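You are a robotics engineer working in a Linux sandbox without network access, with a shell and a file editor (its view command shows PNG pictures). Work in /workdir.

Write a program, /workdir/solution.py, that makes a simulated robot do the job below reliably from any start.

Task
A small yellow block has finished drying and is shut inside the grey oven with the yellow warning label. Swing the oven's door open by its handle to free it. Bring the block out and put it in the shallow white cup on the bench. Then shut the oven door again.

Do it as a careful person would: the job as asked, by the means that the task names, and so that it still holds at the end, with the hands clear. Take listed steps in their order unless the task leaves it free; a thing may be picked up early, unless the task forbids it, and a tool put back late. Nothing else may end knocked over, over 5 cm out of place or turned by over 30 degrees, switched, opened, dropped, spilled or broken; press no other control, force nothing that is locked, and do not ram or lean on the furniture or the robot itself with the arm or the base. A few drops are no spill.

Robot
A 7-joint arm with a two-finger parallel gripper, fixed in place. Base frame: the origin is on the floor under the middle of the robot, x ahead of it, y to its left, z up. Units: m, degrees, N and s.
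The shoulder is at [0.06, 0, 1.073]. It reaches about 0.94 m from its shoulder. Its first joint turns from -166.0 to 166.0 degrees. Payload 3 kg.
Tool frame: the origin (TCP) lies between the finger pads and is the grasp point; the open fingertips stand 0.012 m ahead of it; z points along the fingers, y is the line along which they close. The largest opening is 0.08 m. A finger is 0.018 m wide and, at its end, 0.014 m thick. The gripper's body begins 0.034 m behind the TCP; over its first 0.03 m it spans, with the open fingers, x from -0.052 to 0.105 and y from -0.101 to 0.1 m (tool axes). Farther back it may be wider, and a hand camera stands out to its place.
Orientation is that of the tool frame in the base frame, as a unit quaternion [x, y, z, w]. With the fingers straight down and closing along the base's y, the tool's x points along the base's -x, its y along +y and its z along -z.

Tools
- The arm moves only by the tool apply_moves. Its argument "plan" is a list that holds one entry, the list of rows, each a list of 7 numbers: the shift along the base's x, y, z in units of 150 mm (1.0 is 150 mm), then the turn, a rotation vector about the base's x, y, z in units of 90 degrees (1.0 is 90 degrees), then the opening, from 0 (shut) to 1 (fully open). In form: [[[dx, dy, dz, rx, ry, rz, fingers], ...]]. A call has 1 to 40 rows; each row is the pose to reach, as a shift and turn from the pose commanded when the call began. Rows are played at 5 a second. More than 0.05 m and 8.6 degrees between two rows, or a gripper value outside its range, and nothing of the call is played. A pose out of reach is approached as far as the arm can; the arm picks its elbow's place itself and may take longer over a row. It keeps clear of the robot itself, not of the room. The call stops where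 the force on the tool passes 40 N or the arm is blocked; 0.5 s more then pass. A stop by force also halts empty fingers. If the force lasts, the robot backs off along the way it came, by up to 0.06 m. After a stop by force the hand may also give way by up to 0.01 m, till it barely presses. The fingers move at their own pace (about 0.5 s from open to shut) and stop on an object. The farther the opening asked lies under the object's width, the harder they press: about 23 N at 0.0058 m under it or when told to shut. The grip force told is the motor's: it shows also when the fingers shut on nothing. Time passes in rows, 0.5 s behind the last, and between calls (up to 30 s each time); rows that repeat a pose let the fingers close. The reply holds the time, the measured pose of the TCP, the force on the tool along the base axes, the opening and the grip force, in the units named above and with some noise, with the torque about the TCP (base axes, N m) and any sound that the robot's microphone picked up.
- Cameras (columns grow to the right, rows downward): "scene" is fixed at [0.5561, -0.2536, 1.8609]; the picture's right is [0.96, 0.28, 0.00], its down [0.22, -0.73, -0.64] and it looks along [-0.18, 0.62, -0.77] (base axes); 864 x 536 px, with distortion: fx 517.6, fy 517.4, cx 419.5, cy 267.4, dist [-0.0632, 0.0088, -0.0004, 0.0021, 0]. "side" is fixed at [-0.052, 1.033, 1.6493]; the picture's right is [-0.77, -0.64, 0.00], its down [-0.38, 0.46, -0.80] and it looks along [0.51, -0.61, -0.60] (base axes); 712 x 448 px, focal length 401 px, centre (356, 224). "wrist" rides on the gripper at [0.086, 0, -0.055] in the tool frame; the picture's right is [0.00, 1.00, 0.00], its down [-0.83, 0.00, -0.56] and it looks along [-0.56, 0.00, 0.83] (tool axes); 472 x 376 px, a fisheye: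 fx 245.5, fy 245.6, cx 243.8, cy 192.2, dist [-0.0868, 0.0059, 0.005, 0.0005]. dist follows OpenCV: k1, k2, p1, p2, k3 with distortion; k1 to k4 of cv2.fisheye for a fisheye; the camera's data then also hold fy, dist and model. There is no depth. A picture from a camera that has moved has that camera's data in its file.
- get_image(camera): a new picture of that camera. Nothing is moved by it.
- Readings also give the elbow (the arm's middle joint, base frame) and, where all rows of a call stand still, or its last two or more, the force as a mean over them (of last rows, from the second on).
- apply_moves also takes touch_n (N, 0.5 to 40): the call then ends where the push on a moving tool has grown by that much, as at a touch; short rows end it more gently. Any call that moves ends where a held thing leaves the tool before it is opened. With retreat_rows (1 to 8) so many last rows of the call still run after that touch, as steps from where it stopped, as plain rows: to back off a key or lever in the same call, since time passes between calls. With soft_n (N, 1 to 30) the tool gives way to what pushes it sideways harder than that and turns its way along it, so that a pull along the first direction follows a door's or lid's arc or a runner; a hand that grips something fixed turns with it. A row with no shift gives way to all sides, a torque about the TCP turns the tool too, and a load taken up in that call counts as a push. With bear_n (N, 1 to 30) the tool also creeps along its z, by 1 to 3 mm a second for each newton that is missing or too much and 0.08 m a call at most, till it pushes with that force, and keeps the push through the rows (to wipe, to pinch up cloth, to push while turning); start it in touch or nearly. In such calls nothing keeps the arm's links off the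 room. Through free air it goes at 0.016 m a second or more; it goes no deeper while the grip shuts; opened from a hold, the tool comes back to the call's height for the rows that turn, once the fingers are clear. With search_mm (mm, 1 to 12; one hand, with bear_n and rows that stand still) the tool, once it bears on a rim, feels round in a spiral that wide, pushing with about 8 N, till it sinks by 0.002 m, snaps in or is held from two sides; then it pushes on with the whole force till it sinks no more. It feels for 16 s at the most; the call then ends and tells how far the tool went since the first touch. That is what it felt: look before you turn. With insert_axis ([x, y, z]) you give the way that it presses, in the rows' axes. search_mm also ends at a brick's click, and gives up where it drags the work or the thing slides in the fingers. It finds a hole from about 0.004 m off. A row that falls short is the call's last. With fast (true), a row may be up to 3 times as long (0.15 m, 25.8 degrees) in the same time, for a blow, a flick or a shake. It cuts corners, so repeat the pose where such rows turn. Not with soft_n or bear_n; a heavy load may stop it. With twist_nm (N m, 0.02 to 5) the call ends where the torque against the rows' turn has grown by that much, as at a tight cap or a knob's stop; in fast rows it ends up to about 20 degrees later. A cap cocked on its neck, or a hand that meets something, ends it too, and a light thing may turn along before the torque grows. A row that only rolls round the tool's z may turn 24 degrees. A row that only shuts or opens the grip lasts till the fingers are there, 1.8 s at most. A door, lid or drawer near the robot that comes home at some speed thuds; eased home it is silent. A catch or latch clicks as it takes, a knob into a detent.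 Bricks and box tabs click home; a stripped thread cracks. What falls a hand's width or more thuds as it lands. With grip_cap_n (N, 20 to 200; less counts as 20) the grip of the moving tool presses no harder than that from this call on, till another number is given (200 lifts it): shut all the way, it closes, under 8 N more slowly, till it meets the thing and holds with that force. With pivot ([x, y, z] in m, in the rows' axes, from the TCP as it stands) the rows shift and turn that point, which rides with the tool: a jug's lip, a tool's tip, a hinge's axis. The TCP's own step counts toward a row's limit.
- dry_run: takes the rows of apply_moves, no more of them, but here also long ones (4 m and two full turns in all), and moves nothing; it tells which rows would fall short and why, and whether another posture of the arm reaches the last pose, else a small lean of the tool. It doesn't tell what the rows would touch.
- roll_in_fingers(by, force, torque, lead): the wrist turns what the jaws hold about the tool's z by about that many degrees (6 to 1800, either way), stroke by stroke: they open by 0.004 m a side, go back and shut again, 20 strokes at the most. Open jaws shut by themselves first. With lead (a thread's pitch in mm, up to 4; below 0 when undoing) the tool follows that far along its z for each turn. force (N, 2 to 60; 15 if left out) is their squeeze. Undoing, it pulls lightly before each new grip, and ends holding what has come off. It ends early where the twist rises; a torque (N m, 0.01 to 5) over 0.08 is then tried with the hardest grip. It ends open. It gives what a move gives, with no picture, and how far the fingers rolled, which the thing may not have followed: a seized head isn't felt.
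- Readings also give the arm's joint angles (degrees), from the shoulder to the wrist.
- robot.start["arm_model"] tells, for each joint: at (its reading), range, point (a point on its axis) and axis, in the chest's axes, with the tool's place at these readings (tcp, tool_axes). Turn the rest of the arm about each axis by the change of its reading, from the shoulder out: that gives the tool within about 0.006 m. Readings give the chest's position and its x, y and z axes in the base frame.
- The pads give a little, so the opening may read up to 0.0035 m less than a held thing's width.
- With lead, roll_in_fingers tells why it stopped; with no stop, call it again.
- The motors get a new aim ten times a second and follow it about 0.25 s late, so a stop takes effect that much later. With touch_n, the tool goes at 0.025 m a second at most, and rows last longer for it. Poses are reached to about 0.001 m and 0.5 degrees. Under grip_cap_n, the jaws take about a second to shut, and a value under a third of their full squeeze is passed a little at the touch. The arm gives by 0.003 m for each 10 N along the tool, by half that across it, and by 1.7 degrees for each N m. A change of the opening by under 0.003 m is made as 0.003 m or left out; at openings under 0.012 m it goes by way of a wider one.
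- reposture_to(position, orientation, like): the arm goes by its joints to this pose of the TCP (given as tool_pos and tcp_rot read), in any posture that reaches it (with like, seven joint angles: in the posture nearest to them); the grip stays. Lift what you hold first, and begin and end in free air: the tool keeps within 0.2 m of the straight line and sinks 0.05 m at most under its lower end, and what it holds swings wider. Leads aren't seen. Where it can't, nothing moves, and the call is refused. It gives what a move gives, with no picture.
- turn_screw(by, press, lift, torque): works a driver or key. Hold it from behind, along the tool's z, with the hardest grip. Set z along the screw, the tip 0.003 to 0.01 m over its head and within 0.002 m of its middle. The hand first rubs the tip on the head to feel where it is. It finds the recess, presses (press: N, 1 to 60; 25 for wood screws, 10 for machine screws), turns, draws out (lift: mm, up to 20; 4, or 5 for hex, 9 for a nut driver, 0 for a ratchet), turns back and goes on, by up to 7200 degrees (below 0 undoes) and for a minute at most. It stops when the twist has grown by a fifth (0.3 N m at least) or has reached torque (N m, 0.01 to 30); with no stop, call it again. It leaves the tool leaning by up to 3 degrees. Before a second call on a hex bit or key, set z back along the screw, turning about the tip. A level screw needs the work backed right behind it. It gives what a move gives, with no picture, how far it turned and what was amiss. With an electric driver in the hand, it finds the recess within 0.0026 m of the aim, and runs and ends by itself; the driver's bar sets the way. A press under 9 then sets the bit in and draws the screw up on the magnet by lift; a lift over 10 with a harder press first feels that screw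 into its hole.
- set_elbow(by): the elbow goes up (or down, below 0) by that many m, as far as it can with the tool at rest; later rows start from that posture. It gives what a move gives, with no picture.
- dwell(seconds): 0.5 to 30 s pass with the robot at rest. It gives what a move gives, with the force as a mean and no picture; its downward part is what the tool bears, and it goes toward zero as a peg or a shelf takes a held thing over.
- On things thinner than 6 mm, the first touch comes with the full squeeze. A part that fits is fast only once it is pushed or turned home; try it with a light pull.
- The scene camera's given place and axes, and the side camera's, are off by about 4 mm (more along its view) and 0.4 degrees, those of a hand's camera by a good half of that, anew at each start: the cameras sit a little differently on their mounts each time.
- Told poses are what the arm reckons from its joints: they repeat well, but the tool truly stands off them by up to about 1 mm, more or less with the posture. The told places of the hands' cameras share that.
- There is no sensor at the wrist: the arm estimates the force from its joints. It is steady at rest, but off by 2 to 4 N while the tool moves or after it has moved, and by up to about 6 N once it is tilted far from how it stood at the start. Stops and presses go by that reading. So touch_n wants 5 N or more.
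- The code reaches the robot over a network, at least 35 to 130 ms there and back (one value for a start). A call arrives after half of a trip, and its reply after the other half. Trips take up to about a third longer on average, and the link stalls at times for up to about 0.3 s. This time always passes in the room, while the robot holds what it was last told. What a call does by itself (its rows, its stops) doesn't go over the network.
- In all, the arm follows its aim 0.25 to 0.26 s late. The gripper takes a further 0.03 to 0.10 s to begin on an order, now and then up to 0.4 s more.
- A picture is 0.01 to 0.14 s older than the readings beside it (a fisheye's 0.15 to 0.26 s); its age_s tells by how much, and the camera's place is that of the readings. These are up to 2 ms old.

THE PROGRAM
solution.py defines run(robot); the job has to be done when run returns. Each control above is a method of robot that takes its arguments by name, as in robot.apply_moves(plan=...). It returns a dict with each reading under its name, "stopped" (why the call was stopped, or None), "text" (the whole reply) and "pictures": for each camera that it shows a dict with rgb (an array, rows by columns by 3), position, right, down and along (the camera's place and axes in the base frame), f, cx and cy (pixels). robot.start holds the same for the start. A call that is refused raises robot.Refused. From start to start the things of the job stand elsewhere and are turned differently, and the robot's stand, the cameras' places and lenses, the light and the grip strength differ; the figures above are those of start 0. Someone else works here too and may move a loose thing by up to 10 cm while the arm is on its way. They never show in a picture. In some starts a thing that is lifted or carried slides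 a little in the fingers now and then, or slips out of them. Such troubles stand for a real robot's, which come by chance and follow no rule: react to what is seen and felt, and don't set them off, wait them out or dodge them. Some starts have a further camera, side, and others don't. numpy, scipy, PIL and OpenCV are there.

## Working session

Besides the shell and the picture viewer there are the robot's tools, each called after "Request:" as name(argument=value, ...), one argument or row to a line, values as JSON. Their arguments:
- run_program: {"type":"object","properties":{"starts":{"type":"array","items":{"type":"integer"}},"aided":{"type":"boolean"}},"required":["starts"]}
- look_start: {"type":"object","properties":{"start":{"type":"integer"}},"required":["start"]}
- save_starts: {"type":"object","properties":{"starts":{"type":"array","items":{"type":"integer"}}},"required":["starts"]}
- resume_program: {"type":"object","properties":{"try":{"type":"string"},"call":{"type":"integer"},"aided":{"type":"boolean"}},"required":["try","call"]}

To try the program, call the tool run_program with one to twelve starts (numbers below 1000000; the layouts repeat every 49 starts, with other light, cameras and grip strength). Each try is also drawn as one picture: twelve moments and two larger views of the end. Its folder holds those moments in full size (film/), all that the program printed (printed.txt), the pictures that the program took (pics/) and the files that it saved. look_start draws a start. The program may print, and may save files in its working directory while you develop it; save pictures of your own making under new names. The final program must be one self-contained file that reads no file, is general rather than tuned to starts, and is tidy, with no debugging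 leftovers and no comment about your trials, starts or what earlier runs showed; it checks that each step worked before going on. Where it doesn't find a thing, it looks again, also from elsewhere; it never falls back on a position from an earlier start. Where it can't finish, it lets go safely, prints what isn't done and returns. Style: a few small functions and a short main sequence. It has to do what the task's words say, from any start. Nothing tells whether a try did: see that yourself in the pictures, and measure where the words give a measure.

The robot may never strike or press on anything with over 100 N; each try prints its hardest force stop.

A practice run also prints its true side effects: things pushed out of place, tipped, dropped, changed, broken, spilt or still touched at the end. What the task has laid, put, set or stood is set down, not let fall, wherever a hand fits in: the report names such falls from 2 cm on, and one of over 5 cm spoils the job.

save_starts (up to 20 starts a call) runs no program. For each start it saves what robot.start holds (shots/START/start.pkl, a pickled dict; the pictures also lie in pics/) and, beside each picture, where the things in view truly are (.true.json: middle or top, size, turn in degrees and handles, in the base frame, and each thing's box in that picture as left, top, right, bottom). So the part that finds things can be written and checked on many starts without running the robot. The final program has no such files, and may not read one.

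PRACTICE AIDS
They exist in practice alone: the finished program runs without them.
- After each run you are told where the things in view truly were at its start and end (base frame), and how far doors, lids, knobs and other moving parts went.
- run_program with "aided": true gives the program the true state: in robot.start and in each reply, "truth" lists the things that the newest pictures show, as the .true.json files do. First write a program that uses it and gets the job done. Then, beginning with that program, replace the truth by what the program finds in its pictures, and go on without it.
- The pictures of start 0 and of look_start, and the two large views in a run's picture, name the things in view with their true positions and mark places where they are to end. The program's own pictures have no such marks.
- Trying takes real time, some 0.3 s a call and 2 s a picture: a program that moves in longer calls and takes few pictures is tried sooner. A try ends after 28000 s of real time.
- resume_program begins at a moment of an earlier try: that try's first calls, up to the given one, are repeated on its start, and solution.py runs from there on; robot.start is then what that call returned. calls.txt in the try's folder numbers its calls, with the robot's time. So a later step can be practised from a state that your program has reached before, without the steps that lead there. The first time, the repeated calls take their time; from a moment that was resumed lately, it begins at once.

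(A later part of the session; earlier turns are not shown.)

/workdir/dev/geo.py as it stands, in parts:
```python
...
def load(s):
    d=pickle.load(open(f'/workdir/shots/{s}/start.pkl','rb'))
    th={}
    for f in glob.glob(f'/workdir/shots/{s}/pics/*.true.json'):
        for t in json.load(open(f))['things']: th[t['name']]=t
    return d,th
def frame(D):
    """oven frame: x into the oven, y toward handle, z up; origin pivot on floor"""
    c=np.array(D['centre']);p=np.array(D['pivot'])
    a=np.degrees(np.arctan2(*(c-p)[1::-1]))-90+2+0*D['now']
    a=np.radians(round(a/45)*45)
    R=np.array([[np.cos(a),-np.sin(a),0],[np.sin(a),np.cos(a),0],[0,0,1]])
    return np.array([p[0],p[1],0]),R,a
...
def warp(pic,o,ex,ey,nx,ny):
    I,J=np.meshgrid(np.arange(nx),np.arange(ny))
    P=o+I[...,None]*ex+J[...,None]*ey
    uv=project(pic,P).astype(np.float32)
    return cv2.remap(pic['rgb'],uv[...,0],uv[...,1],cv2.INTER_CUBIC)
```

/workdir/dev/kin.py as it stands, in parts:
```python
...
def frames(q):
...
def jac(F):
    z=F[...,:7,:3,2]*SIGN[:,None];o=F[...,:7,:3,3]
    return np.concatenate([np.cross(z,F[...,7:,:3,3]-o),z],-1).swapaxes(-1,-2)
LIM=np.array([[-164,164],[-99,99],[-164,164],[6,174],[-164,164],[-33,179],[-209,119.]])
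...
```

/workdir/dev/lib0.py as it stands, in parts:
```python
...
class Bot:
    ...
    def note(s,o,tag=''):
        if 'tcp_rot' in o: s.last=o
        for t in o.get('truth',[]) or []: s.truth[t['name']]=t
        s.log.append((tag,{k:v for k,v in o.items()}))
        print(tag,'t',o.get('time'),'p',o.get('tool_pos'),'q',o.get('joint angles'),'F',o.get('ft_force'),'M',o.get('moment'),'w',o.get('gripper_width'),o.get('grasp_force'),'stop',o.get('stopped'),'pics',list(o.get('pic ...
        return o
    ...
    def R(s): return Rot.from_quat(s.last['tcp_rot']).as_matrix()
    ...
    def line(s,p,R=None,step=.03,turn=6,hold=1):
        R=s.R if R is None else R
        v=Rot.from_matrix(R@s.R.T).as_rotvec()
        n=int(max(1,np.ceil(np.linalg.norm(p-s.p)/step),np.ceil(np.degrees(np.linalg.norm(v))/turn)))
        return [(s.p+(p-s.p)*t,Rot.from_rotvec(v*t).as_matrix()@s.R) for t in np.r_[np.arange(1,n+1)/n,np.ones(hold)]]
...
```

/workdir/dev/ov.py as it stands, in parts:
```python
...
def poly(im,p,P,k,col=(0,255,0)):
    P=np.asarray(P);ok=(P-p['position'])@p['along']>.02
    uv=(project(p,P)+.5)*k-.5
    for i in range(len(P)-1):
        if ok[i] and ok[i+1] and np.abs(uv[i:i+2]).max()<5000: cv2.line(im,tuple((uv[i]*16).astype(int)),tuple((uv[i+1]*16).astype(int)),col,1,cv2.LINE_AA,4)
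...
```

Request:
run_program(
  starts=[50],
  aided=true,
)

```text
start 50: the program ran to its end; ended at 406 s after 209 calls; force stops 0; side effects: none; picture: runs/007_start50/film.png
truly, at the start (base frame, m): drying oven door middle [0.869, 0.152, 1.073], turned to 0.0 degrees (shut 0.0, open 110.0); glue cup top [0.802, 0.45, 0.804], turned 108.0 degrees
truly, at the end (base frame, m): drying oven door middle [0.869, 0.152, 1.073], turned to 0.0 degrees (shut 0.0, open 110.0); glue cup top [0.802, 0.45, 0.804], turned 108.0 degrees
truly, parts that move: drying oven door turns from 0 (shut) to 110 (open) degrees: 0 at the start, 0 to 0 on the way, 0 at the end
[-0.14, -0.06, 0.06] w 0.0799 0.1 stop None pics []
data t 376.3 p [0.4738, 0.1233, 1.1984] q [29.9, -14.2, 11.2, 127.7, -57.2, 98.2, -82.4] F [0.6, -2.8, -1.7] M [-0.07, -0.11, 0.23] w 0.0799 0.1 stop None pics []
data t 378.3 p [0.4597, 0.0715, 1.2027] q [28.8, -23.9, 8.7, 138.7, -64.1, 92.9, -86.2] F [0.8, -1.0, -3.9] M [-0.2, 0.03, -0.29] w 0.0799 0.1 stop None pics []
rep t 381.7 p [0.5203, -0.0872, 1.5991] q [-10.8, -26.5, -12.7, 101.5, -99.5, -17.7, -124.6] F [0.1, -3.2, -2.5] M [-0.06, 0.12, 0.1] w 0.0799 0.0 stop None pics []
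  asked [ -10.0333  -26.6194  -13.234   101.8793  -98.8506  -17.4424 -125.4161]
data t 383.7 p [0.5002, -0.0881, 1.6514] q [-42.7, -20.6, 6.8, 79.5, -117.2, -32.5, -79.6] F [-0.1, -1.3, -4.1] M [-0.13, -0.27, -0.1] w 0.0799 0.0 stop None pics []
data t 384.9 p [0.4507, -0.1158, 1.6401] q [-20.4, -27.9, -12.7, 91.9, -113.3, -29.5, -93.3] F [-0.3, -1.8, -3.3] M [-0.18, -0.09, 0.04] w 0.0799 0.0 stop None pics []
data t 387.1 p [0.5169, -0.102, 1.6491] q [-11.5, -16.2, -18.1, 82.8, -102.5, -33.0, -101.6] F [-0.2, -2.4, -4.5] M [-0.19, -0.26, 0.03] w 0.0799 0.1 stop None pics []
data t 388.3 p [0.4874, -0.1058, 1.6163] q [12.4, -25.4, -35.0, 93.1, -105.5, -32.5, -109.4] F [-0.1, -2.3, -4.9] M [-0.02, -0.33, 0.25] w 0.0799 0.1 stop None pics []
data t 390.5 p [0.5237, -0.0859, 1.6653] q [39.2, -16.0, -50.8, 64.8, -137.1, -32.7, -64.0] F [-0.2, -2.1, -4.7] M [-0.1, -0.19, -0.01] w 0.0799 0.2 stop None pics []
rep t 396.1 p [0.5259, -0.1697, 1.4103] q [5.4, -24.2, -37.8, 113.1, 66.9, 76.8, -82.6] F [0.3, -1.0, -2.8] M [0.24, -0.19, -0.12] w 0.0799 0.1 stop None pics []
  asked [  4.7897 -23.8094 -37.4692 112.9518  67.316   77.3392 -82.9669]
data t 397.9 p [0.5646, -0.1557, 1.4023] q [3.6, -23.4, -30.0, 114.4, 65.2, 62.7, -75.1] F [0.8, -1.2, -2.0] M [0.04, -0.05, 0.15] w 0.0799 0.1 stop None pics []
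data t 399.4 p [0.6266, -0.1795, 1.3798] q [6.2, -2.3, -42.0, 98.1, 77.1, 84.8, -73.5] F [0.3, -0.1, -3.6] M [0.13, 0.05, -0.03] w 0.0799 0.1 stop None pics []
data t 401.4 p [0.6583, -0.1686, 1.3421] q [6.8, 2.1, -40.9, 97.5, 77.1, 82.4, -76.4] F [0.7, -1.0, -2.8] M [0.26, 0.07, 0.19] w 0.0799 0.0 stop None pics []
data t 402.8 p [0.5959, -0.1372, 1.3939] q [7.8, -11.8, -38.5, 108.2, 80.7, 81.9, -76.8] F [-0.3, -0.6, -4.0] M [0.4, -0.06, -0.09] w 0.0799 0.0 stop None pics []
data t 405.8 p [0.5328, -0.0862, 1.3351] q [6.6, -21.4, -35.7, 122.5, 73.5, 85.8, -74.2] F [-1.0, -0.1, -3.0] M [0.32, -0.05, -0.09] w 0.0799 0.1 stop None pics []
```

```bash
cd /workdir/dev; grep -c refused ../runs/007_start50/printed.txt; grep refused ../runs/007_start50/printed.txt | cut -c1-250| head; cat > o5.py <<'E'
from ov import *
exec(open('lib0.py').read());exec(open('kin.py').read())
L=pickle.load(open('../runs/007_start50/log.pkl','rb'))
ims=[]
for tag,o in L:
    if 'tcp_rot' in o: last=o
    if tag=='pic scene':
        p=o['pictures']['scene'];R=Rot.from_quat(last['tcp_rot']).as_matrix();t=np.array(last['tool_pos'])
        # rectify on the tool plane that faces the camera
        v=(p['position']-t)@R;ax=0 if abs(v[0])<abs(v[1]) else 1;e=R[:,ax]
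        im=warp(p,t-e*.15-R[:,2]*.20,e*.000333,R[:,2]*.000333,900,700)[:,:,::-1].copy()
        for i in range(0,900,60): cv2.line(im,(i+30,0),(i+30,700),(0,160,0));cv2.putText(im,'xy'[ax]+'%d'%((i+30)/3-150),(i+30,12),0,.4,(0,255,0))
        for j in range(0,700,60): cv2.line(im,(0,j),(900,j),(0,160,0));cv2.putText(im,'%d'%(j/3-200),(0,j),0,.4,(0,255,0))
        print(v);ims.append(im)
cv2.imwrite('t.png',np.vstack([np.hstack(ims[:2]),np.hstack(ims[2:])]))
E
python3 o5.py
```

```text
2
refused it found no way there; nothing moved
refused it found no way there; nothing moved
[ 0.4197  0.0008 -0.0614]
[-0.0021 -0.4204 -0.0585]
[-0.4199 -0.0005 -0.0599]
[-0.0002  0.42   -0.0608]
```

View /workdir/dev/t.png

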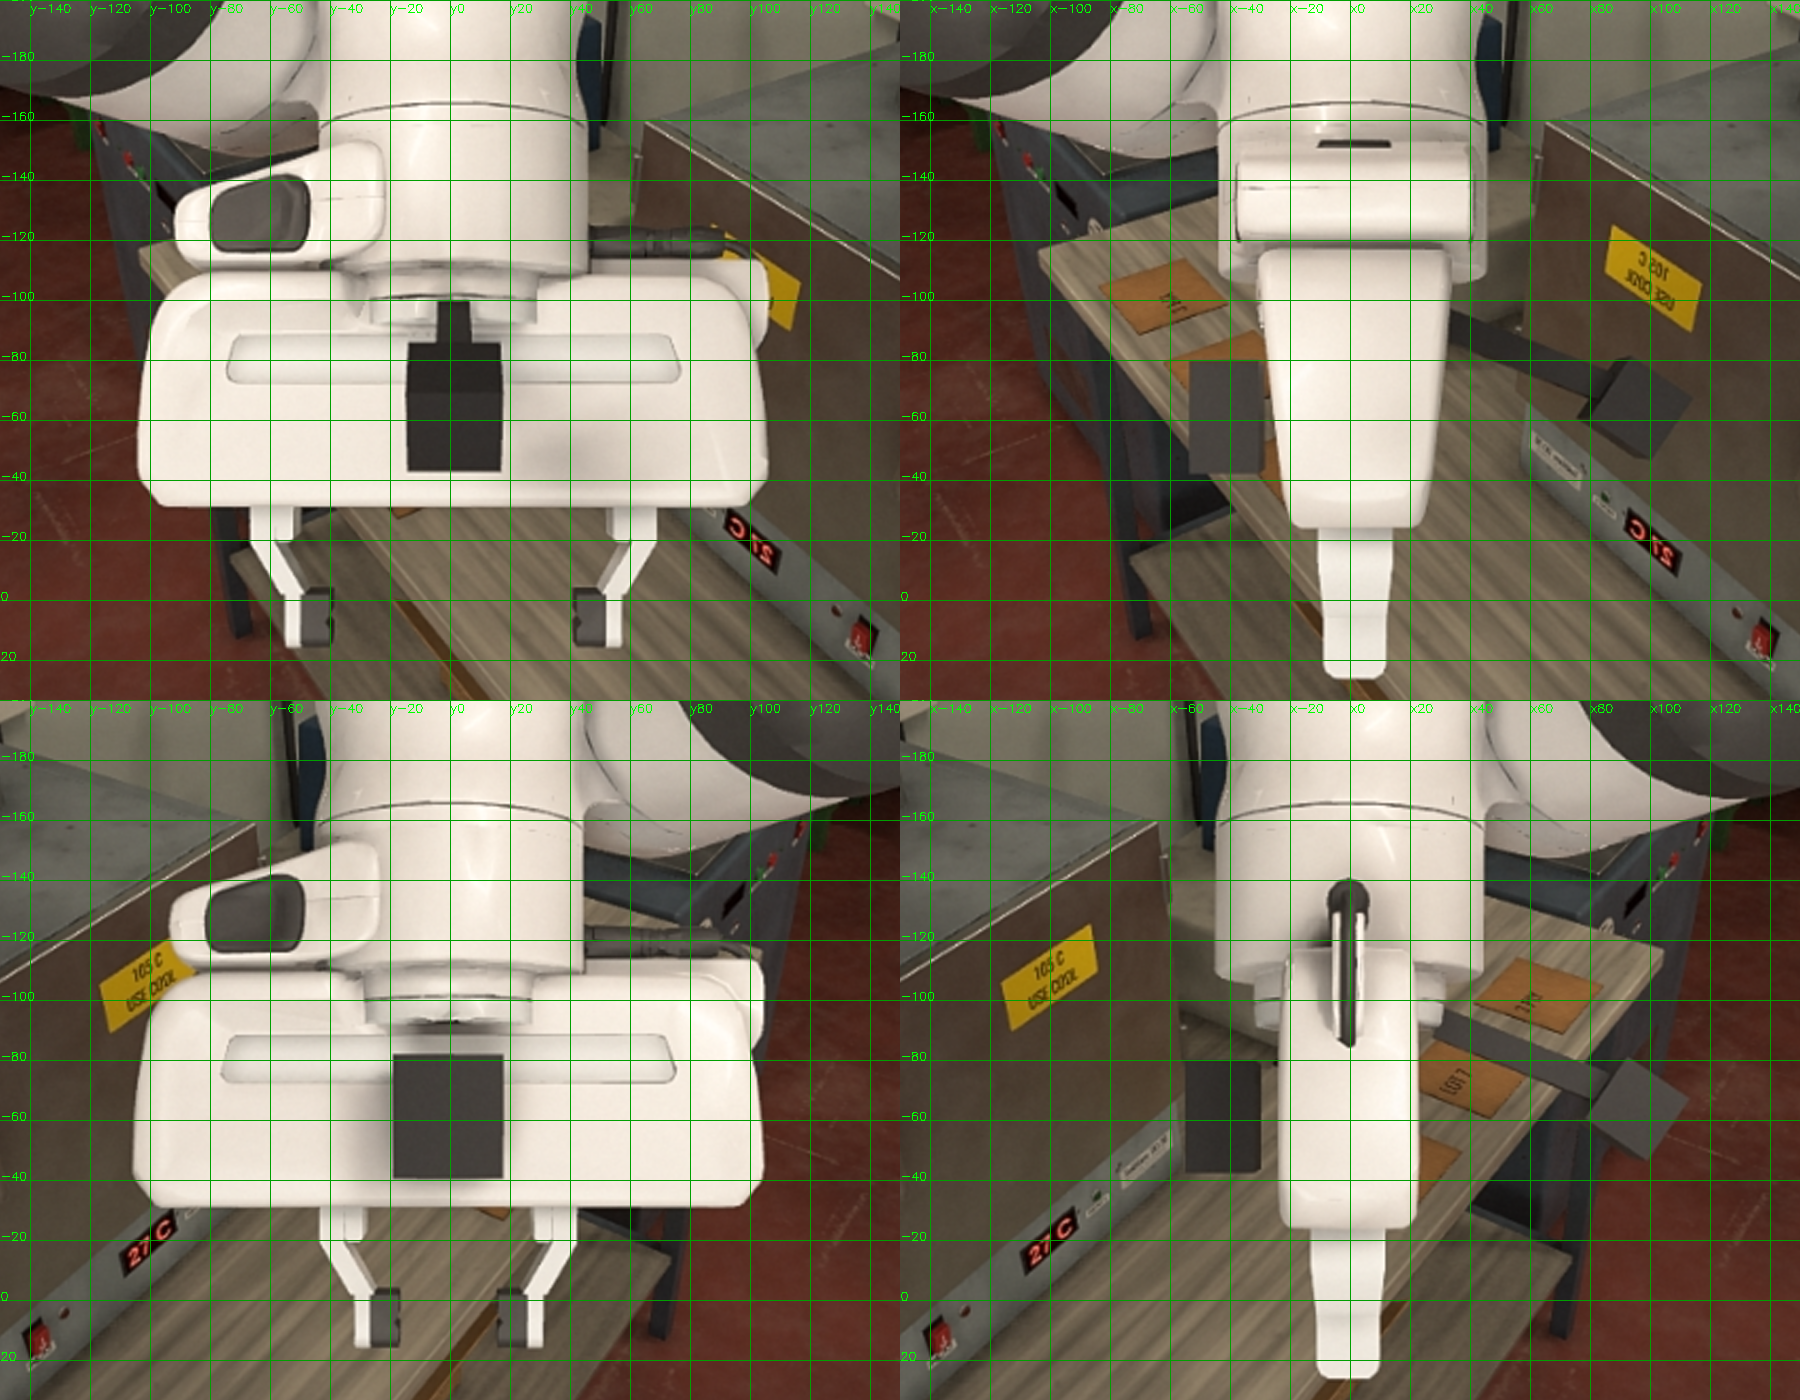

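```bash
cd /workdir/dev; cat > idn.py <<'E'
exec(open('lib0.py').read());exec(open('kin.py').read())
data=[]
for r in ['007_start50','006_start0','005_start0']:
    L=[x for x in pickle.load(open(f'../runs/{r}/log.pkl','rb')) if 'tcp_rot' in x[1]]
    for (t0,a),(t1,b) in zip(L,L[1:]):
        if t1 in('data','go'): data.append((np.array(a['joint angles']),np.array(b['joint angles']),b['time']-a['time']))
pickle.dump(data,open('data.pkl','wb'))
def sim(q0,q1,W=np.ones(7),n=12):
    T0,T1=frames(q0)[7],frames(q1)[7];v=Rot.from_matrix(T1[:3,:3]@T0[:3,:3].T).as_rotvec();q=q0.copy()
    for t in np.r_[np.arange(1,n+1)/n,1,1]:
        p=T0[:3,3]+t*(T1[:3,3]-T0[:3,3]);R=Rot.from_rotvec(v*t).as_matrix()@T0[:3,:3]
        F=frames(q);J=jac(F)*W;e=np.r_[p-F[7,:3,3],Rot.from_matrix(R@F[7,:3,:3].T).as_rotvec()]
        q=q+np.degrees(W*(J.T@np.linalg.solve(J@J.T+1e-6*np.eye(6),e)))
    return q
if __name__=='__main__':
  for q0,q1,dt in data[::3]:
    q=sim(q0,q1);n=np.linalg.svd(jac(frames(q1)))[2][-1];n*=np.sign(n[2])
    print(q0.round(0),'|dq| %.0f dt %.1f'%(np.linalg.norm(q1-q0),dt),'null err %.1f'%((q1-q)@n),n.round(1))
E
python3 idn.py
```

```text
[ 24. -37. -46.  91.  74. 107. -14.] |dq| 20 dt 2.0 null err -0.3 [-0.7  0.4  0.1 -0.   0.5  0.4 -0.1]
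[ 41. -26. -69.  71.  67. 115. -18.] |dq| 13 dt 1.2 null err -1.6 [ 0.5 -0.5  0.1  0.1 -0.6 -0.4  0.2]
[  -4.  -12.  -26.  130. -112.   98.   42.] |dq| 20 dt 1.4 null err 0.3 [-0.7  0.1  0.7 -0.   0.1 -0.1  0. ]
[ -10.  -39.  -35.  141. -125.   57.   36.] |dq| 22 dt 2.1 null err 0.4 [-0.7  0.3  0.4 -0.1  0.1 -0.4  0.3]
[ -0. -39.  51. 117. 163.   1. -16.] |dq| 1 dt 0.8 null err -0.0 [-0.2 -0.1  0.2  0.1 -0.6  0.1  0.8]
[ -6. -29.  47. 118. -56.  10.  66.] |dq| 16 dt 1.9 null err -7.0 [-0.5 -0.3  0.2  0.1  0.6 -0.3 -0.4]
[ 29. -28.  10. 121. -36.  12.  30.] |dq| 16 dt 1.4 null err 0.4 [-0.6 -0.1  0.5  0.1  0.5 -0.2 -0.3]
[ 39. -42.  -9. 100.   1. 124.  41.] |dq| 26 dt 1.2 null err 0.8 [-0.8  0.1  0.4 -0.   0.2  0.  -0.3]
[ 40. -42. -13. 101.  -2. 112.  31.] |dq| 21 dt 1.9 null err -0.9 [-0.8  0.   0.3  0.   0.4 -0.1 -0.4]
[ 38. -41.  -3. 108. -11. 113.  32.] |dq| 20 dt 2.4 null err -0.6 [-0.8  0.1  0.5  0.   0.2 -0.1 -0.3]
[  5.  -6. -44. 125.  69.  91. -97.] |dq| 16 dt 2.5 null err 4.3 [-0.7  0.1  0.6 -0.   0.2  0.2 -0.1]
[ -3. -40. -17. 142.  72.  45. -89.] |dq| 19 dt 1.4 null err -0.3 [-0.7  0.1  0.5 -0.   0.4  0.3 -0.2]
[  7. -38.  -5. 126. -86. 106.  14.] |dq| 25 dt 1.8 null err 1.1 [-0.7  0.   0.5 -0.   0.3 -0.3  0.1]
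[  -0.  -21.   -5.  116. -103.  106.   25.] |dq| 10 dt 1.6 null err -2.3 [-0.8  0.   0.5 -0.   0.2 -0.3  0.1]
[-20. -36. -52. 109.  82. 104. -32.] |dq| 22 dt 1.8 null err -0.7 [-0.5  0.5  0.1 -0.   0.4  0.5 -0.1]
[-31. -27. -10. 102.  61.  69.  20.] |dq| 17 dt 1.6 null err -0.4 [-0.8  0.1  0.4 -0.   0.3  0.3 -0.1]
[-27. -23. -27.  92.  65.  97.  15.] |dq| 7 dt 1.3 null err -0.4 [-0.8  0.2  0.4 -0.   0.3  0.3 -0.1]
[ 27. -39.  14. 100.  30.  50. -11.] |dq| 32 dt 1.4 null err -0.2 [-0.6 -0.   0.3 -0.1  0.6  0.3 -0.3]
[ 36. -40.   8. 106.  43.  44. -14.] |dq| 28 dt 2.4 null err 0.0 [-0.7 -0.   0.4 -0.   0.4  0.2 -0.2]
[ 11. -44. -20. 129. -65.   4. -57.] |dq| 33 dt 1.9 null err 0.4 [-0.5  0.2  0.3  0.1  0.6 -0.3 -0.4]
[ -21.  -35.    7.   97. -116.   38.   31.] |dq| 34 dt 2.6 null err -0.0 [-0.8 -0.   0.5 -0.   0.3 -0.2  0.1]
[-18.  -8.  13.  65. -95.  56.  13.] |dq| 17 dt 1.2 null err -0.1 [-0.8 -0.   0.6 -0.   0.1 -0.1  0. ]
[  46.  -23.    3.  136.  -56.   14. -182.] |dq| 12 dt 1.2 null err -0.2 [-0.7 -0.1  0.6  0.1  0.4 -0.2 -0.2]
[  12.  -23.   34.  127.  -96.    0. -130.] |dq| 83 dt 1.6 null err 0.4 [-0.6 -0.   0.6 -0.1 -0.3 -0.1  0.5]
[  -0.  -51.   -3.  121.  -24.   87. -121.] |dq| 25 dt 2.5 null err 0.9 [-0.7  0.1  0.3  0.1  0.4 -0.3 -0.4]
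[-29. -32. -11. 102. -48.  36.  88.] |dq| 16 dt 1.6 null err 0.3 [-0.7  0.   0.4  0.1  0.5 -0.2 -0.2]
[-33. -14.  -0.  74. -42.  57. 106.] |dq| 19 dt 1.4 null err 0.1 [-0.8 -0.   0.5  0.   0.4 -0.2 -0.1]
[ 19. -20.  38. 120. 100.  30.  77.] |dq| 6 dt 1.0 null err -0.2 [-0.7 -0.2  0.5  0.   0.1  0.3  0.1]
[ 22. -25.  41. 121. 131.  27.  52.] |dq| 42 dt 1.4 null err -0.8 [-0.6 -0.4  0.4  0.1 -0.2  0.1  0.6]
[ -2. -35.  60. 118. 163.  24.  39.] |dq| 30 dt 1.8 null err 12.7 [-0.2 -0.3  0.1  0.1 -0.5  0.1  0.8]
[-31. -31. -19. 119.  34.   1. -52.] |dq| 11 dt 1.8 null err -0.4 [ 0.   0.   0.1 -0.1  0.7  0.  -0.7]
[-17. -43. -31. 124.  32.  -8. -57.] |dq| 16 dt 1.2 null err -0.7 [-0.1  0.1  0.2 -0.1  0.7  0.  -0.6]
[-12. -28. -40. 132.  99.  73. -46.] |dq| 12 dt 1.2 null err -0.0 [-0.7  0.3  0.5  0.   0.2  0.4  0.1]
[-11. -29. -34. 127. 109.  58. -34.] |dq| 12 dt 1.2 null err -0.0 [-0.7  0.2  0.5  0.   0.2  0.4  0.1]
[ -1. -19.  21. 125.  79.  51. -36.] |dq| 8 dt 1.4 null err -0.2 [-0.7 -0.1  0.6 -0.   0.2  0.2 -0.1]
[ -4. -27.  10.  91. -39. -25. -50.] |dq| 48 dt 1.4 null err -36.2 [-0.6 -0.1  0.2 -0.  -0.3 -0.   0.7]
[  -7.  -27.   24.  100.   14.  -32. -101.] |dq| 30 dt 1.3 null err -9.2 [-0.6 -0.   0.2  0.  -0.4  0.   0.7]
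[ 30. -16.  14. 120.  17.  72.  16.] |dq| 10 dt 1.2 null err 0.3 [-0.7 -0.   0.7 -0.   0.1  0.  -0.1]
[ 31. -18.  23. 138.  12.  57.  36.] |dq| 21 dt 1.6 null err 0.1 [-0.7 -0.1  0.6 -0.   0.3  0.1 -0.2]
[  44.  -24.  -35.   75.  -85.  -27. -148.] |dq| 44 dt 1.3 null err -18.9 [-0.7  0.1  0.2  0.1  0.6 -0.2 -0.2]
[-12. -39.  34. 120. -85.  28.  59.] |dq| 37 dt 2.0 null err -5.8 [-0.7 -0.3  0.3 -0.   0.3 -0.5  0.1]
[  -4.  -39.   25.  135. -142.   46.  118.] |dq| 21 dt 1.2 null err -6.2 [-0.7 -0.2  0.4 -0.1  0.1 -0.4  0.3]
[ 16. -17.  20. 114.  48.  96. -82.] |dq| 17 dt 1.2 null err -0.4 [-0.7 -0.1  0.6 -0.   0.2  0.2 -0.1]
[ 15.  -2.  23. 100.  40.  96. -76.] |dq| 11 dt 2.0 null err -0.2 [-0.7 -0.   0.7 -0.   0.   0.  -0. ]
[ 10. -46.  29. 130. -61.  55.  96.] |dq| 14 dt 1.7 null err -1.3 [-0.7 -0.3  0.3  0.   0.4 -0.4 -0.2]
[-20.  -7. -28. 114. -88.  19. -82.] |dq| 23 dt 1.8 null err -6.1 [-0.7  0.1  0.6 -0.   0.1 -0.2  0. ]
[ -13.  -15.  -26.  124. -123.   32.  -43.] |dq| 19 dt 1.4 null err 0.1 [-0.7  0.1  0.6 -0.   0.1 -0.2  0.1]
[ 28. -17.  28. 106. -29. -20. -34.] |dq| 31 dt 1.3 null err 6.6 [-0.3 -0.1  0.3  0.1  0.7 -0.1 -0.6]
[ 24. -32.  27. 120. -19. -31. -31.] |dq| 89 dt 1.8 null err 0.4 [-0.3  0.1  0.1 -0.2 -0.6 -0.1  0.7]
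[ 30. -23.  14. 134. -67. 106. -72.] |dq| 13 dt 2.3 null err 0.4 [-0.7 -0.1  0.6  0.   0.1 -0.2 -0.1]
[ -11.  -26.  -13.  102. -100.  -18. -125.] |dq| 67 dt 2.0 null err -0.4 [-0.7 -0.   0.3  0.1  0.5 -0.2 -0.3]
[ -12.  -16.  -18.   83. -102.  -33. -102.] |dq| 33 dt 1.2 null err -27.1 [-0.7  0.2  0.3  0.1  0.5 -0.3 -0.3]
[  4. -23. -30. 114.  65.  63. -75.] |dq| 39 dt 1.5 null err -0.2 [-0.7  0.   0.7 -0.   0.   0.  -0. ]
[  8. -12. -38. 108.  81.  82. -77.] |dq| 19 dt 3.0 null err 0.3 [-0.7  0.2  0.6 -0.   0.2  0.3 -0.1]
[  44.   14.    5.  107. -111.    4.  -68.] |dq| 50 dt 2.2 null err 1.2 [-0.4  0.   0.3  0.1  0.5  0.1 -0.7]
[  36.   12.    5.  110.  -59.   -3. -124.] |dq| 28 dt 2.6 null err 1.4 [-0.7  0.   0.7 -0.  -0.2  0.1  0.1]
[  50.   35.   25.   92.  -29.   45. -138.] |dq| 23 dt 1.9 null err 0.9 [-0.6  0.1  0.6 -0.  -0.5  0.1  0.3]
[ 74. -12.   6.  96.   1.  97.  80.] |dq| 101 dt 3.0 null err 1.8 [-0.6  0.   0.6  0.   0.4 -0.1 -0.3]
[ 61.   5.  -5. 114. -50.  11.  56.] |dq| 17 dt 2.4 null err -4.6 [-0.6 -0.   0.6 -0.1 -0.4  0.1  0.3]
```

```bash
cd /workdir/dev; cat > idn2.py <<'E'
from idn import *
E=[]
for i,(q0,q1,dt) in enumerate(data):
    q=sim(q0,q1);J=jac(frames(q1));n=np.linalg.svd(J)[2][-1];n*=np.sign(n[2]);e=(q1-q)@n
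    m=min((q1-LIM[:,0]).min(),(LIM[:,1]-q1).min(),(q0-LIM[:,0]).min(),(LIM[:,1]-q0).min())
    E.append((m,abs(e)))
    if abs(e)>2.5 and m>12: print(i,q0.round(0),(q1-q0).round(0),'e %.1f'%e,'dt %.1f'%dt,'m %.0f'%m,'sv %.3f'%np.linalg.svd(J)[1][-1],'dz_elbow %.3f'%(frames(q1)[3,2,3]-frames(q)[3,2,3]))
E=np.array(E)
for a,b in [(-5,5),(5,12),(12,20),(20,30),(30,45),(45,100)]:
    k=(E[:,0]>a)&(E[:,0]<=b);print(a,b,k.sum(),np.percentile(E[k,1],[50,80,100]))
E
python3 idn2.py
cat > o6.py <<'E'
from ov import *
def grid(im,o0,ex,ey,st):
    ny,nx=im.shape[:2]
    for i in range(0,nx,st): cv2.line(im,(i,0),(i,ny),(0,140,0));cv2.putText(im,'%.2f'%((np.array(o0)+i*np.array(ex))@np.abs(np.sign(ex))),(i,16),0,.33,(0,255,0))
    for j in range(0,ny,st): cv2.line(im,(0,j),(nx,j),(0,140,0));cv2.putText(im,'%.2f'%((np.array(o0)+j*np.array(ey))@np.abs(np.sign(ey))),(2,j-2),0,.33,(0,255,0))
    return im
ims=[]
for s,c in [(9,'scene'),(3,'scene'),(1,'side')]:
    d,th=load(s);o,R,a=frame(th['drying oven door']);o0=[-.1,.38,1.26];ex=[.0004,0,0];ey=[0,0,-.0004]
    ims.append(grid(warp(d['pictures'][c],o+R@o0,R@ex,R@ey,400,600)[:,:,::-1].copy(),o0,ex,ey,50))
i2=[]
for s,c in [(26,'scene'),(8,'side'),(6,'side')]:
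    d,th=load(s);o0=[-.4,.17,1.8];ex=[.002,0,0];ey=[0,0,-.002]
    if s==6: o0=[-.18,-.2,1.8];ex=[0,.002,0]
    i2.append(grid(warp(d['pictures'][c],np.array(o0),np.array(ex),np.array(ey),400,600)[:,:,::-1].copy(),o0,ex,ey,50))
cv2.imwrite('t.png',np.vstack([np.hstack(ims),np.hstack(i2)]))
E
python3 o6.py
```

```text
5 [   5.   -6.  -33.  121. -100.   96.   38.] [ -9.  -7.   7.   9. -12.   2.   4.] e 9.3 dt 1.8 m 44 sv 0.198 dz_elbow 0.001
15 [ -6. -29.  47. 118. -56.  10.  66.] [  3. -10.  -4.   6.  -7.   5.   5.] e -7.0 dt 1.9 m 42 sv 0.137 dz_elbow 0.006
30 [  5.  -6. -44. 125.  69.  91. -97.] [-4. -8.  6. -3. -2. -9.  7.] e 4.3 dt 2.5 m 49 sv 0.163 dz_elbow 0.001
68 [  50.  -21.   -1.  135.  -53.    5. -186.] [-38.  -2.  35.  -8. -43.  -5.  56.] e 16.8 dt 1.4 m 23 sv 0.050 dz_elbow -0.005
110 [ 23.  -3.  18. 101.  14.  87.  16.] [  7. -13.  -4.  19.   3. -15.   0.] e -7.8 dt 2.0 m 54 sv 0.199 dz_elbow 0.001
120 [-12. -39.  34. 120. -85.  28.  59.] [ -4.   2.   6.   4. -13.  12.  31.] e -5.8 dt 2.0 m 28 sv 0.185 dz_elbow 0.007
121 [-16. -37.  41. 124. -98.  40.  90.] [ 3. -1. -0.  2.  1.  2. -1.] e -2.6 dt 1.0 m 28 sv 0.187 dz_elbow 0.003
124 [  -0.  -45.   26.  142. -131.   46.  102.] [  9.   4. -12.  -9. -10. -17.   1.] e -5.5 dt 1.6 m 16 sv 0.178 dz_elbow 0.002
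135 [-20.  -7. -28. 114. -88.  19. -82.] [  6.  -8.   1.   6. -11.  12.  12.] e -6.1 dt 1.8 m 52 sv 0.173 dz_elbow -0.001
141 [ 28. -17.  28. 106. -29. -20. -34.] [ 19.  -8. -12.   3.   0.  20.  -5.] e 6.6 dt 1.3 m 13 sv 0.113 dz_elbow -0.001
164 [  28.   24.   16.   98. -138.    2.  -49.] [  8. -12. -11.  11.  78.  -5. -75.] e 6.8 dt 2.2 m 26 sv 0.046 dz_elbow -0.000
166 [  41.   10.   18.  114.  -46.   17. -127.] [ 5. 10.  2. -3.  9. 10. -4.] e -3.2 dt 2.0 m 50 sv 0.187 dz_elbow 0.000
170 [  47.   28.   27.  112.  -29.   37. -132.] [ -5. -44.   0.  12.  21.   5. -18.] e -2.8 dt 3.1 m 50 sv 0.172 dz_elbow 0.000
174 [ 61.   5.  -5. 114. -50.  11.  56.] [  2.  12.  -4. -10.   1.  -3.   0.] e -4.6 dt 2.4 m 41 sv 0.096 dz_elbow 0.000
-5 5 26 [ 9.7976 22.1451 47.1267]
5 12 5 [ 5.25    8.2529 19.3364]
12 20 11 [0.4247 1.1561 6.6215]
20 30 20 [ 0.7671  1.61   16.8343]
30 45 42 [0.3493 0.9739 9.3386]
45 100 73 [0.3718 0.8412 7.7576]
```

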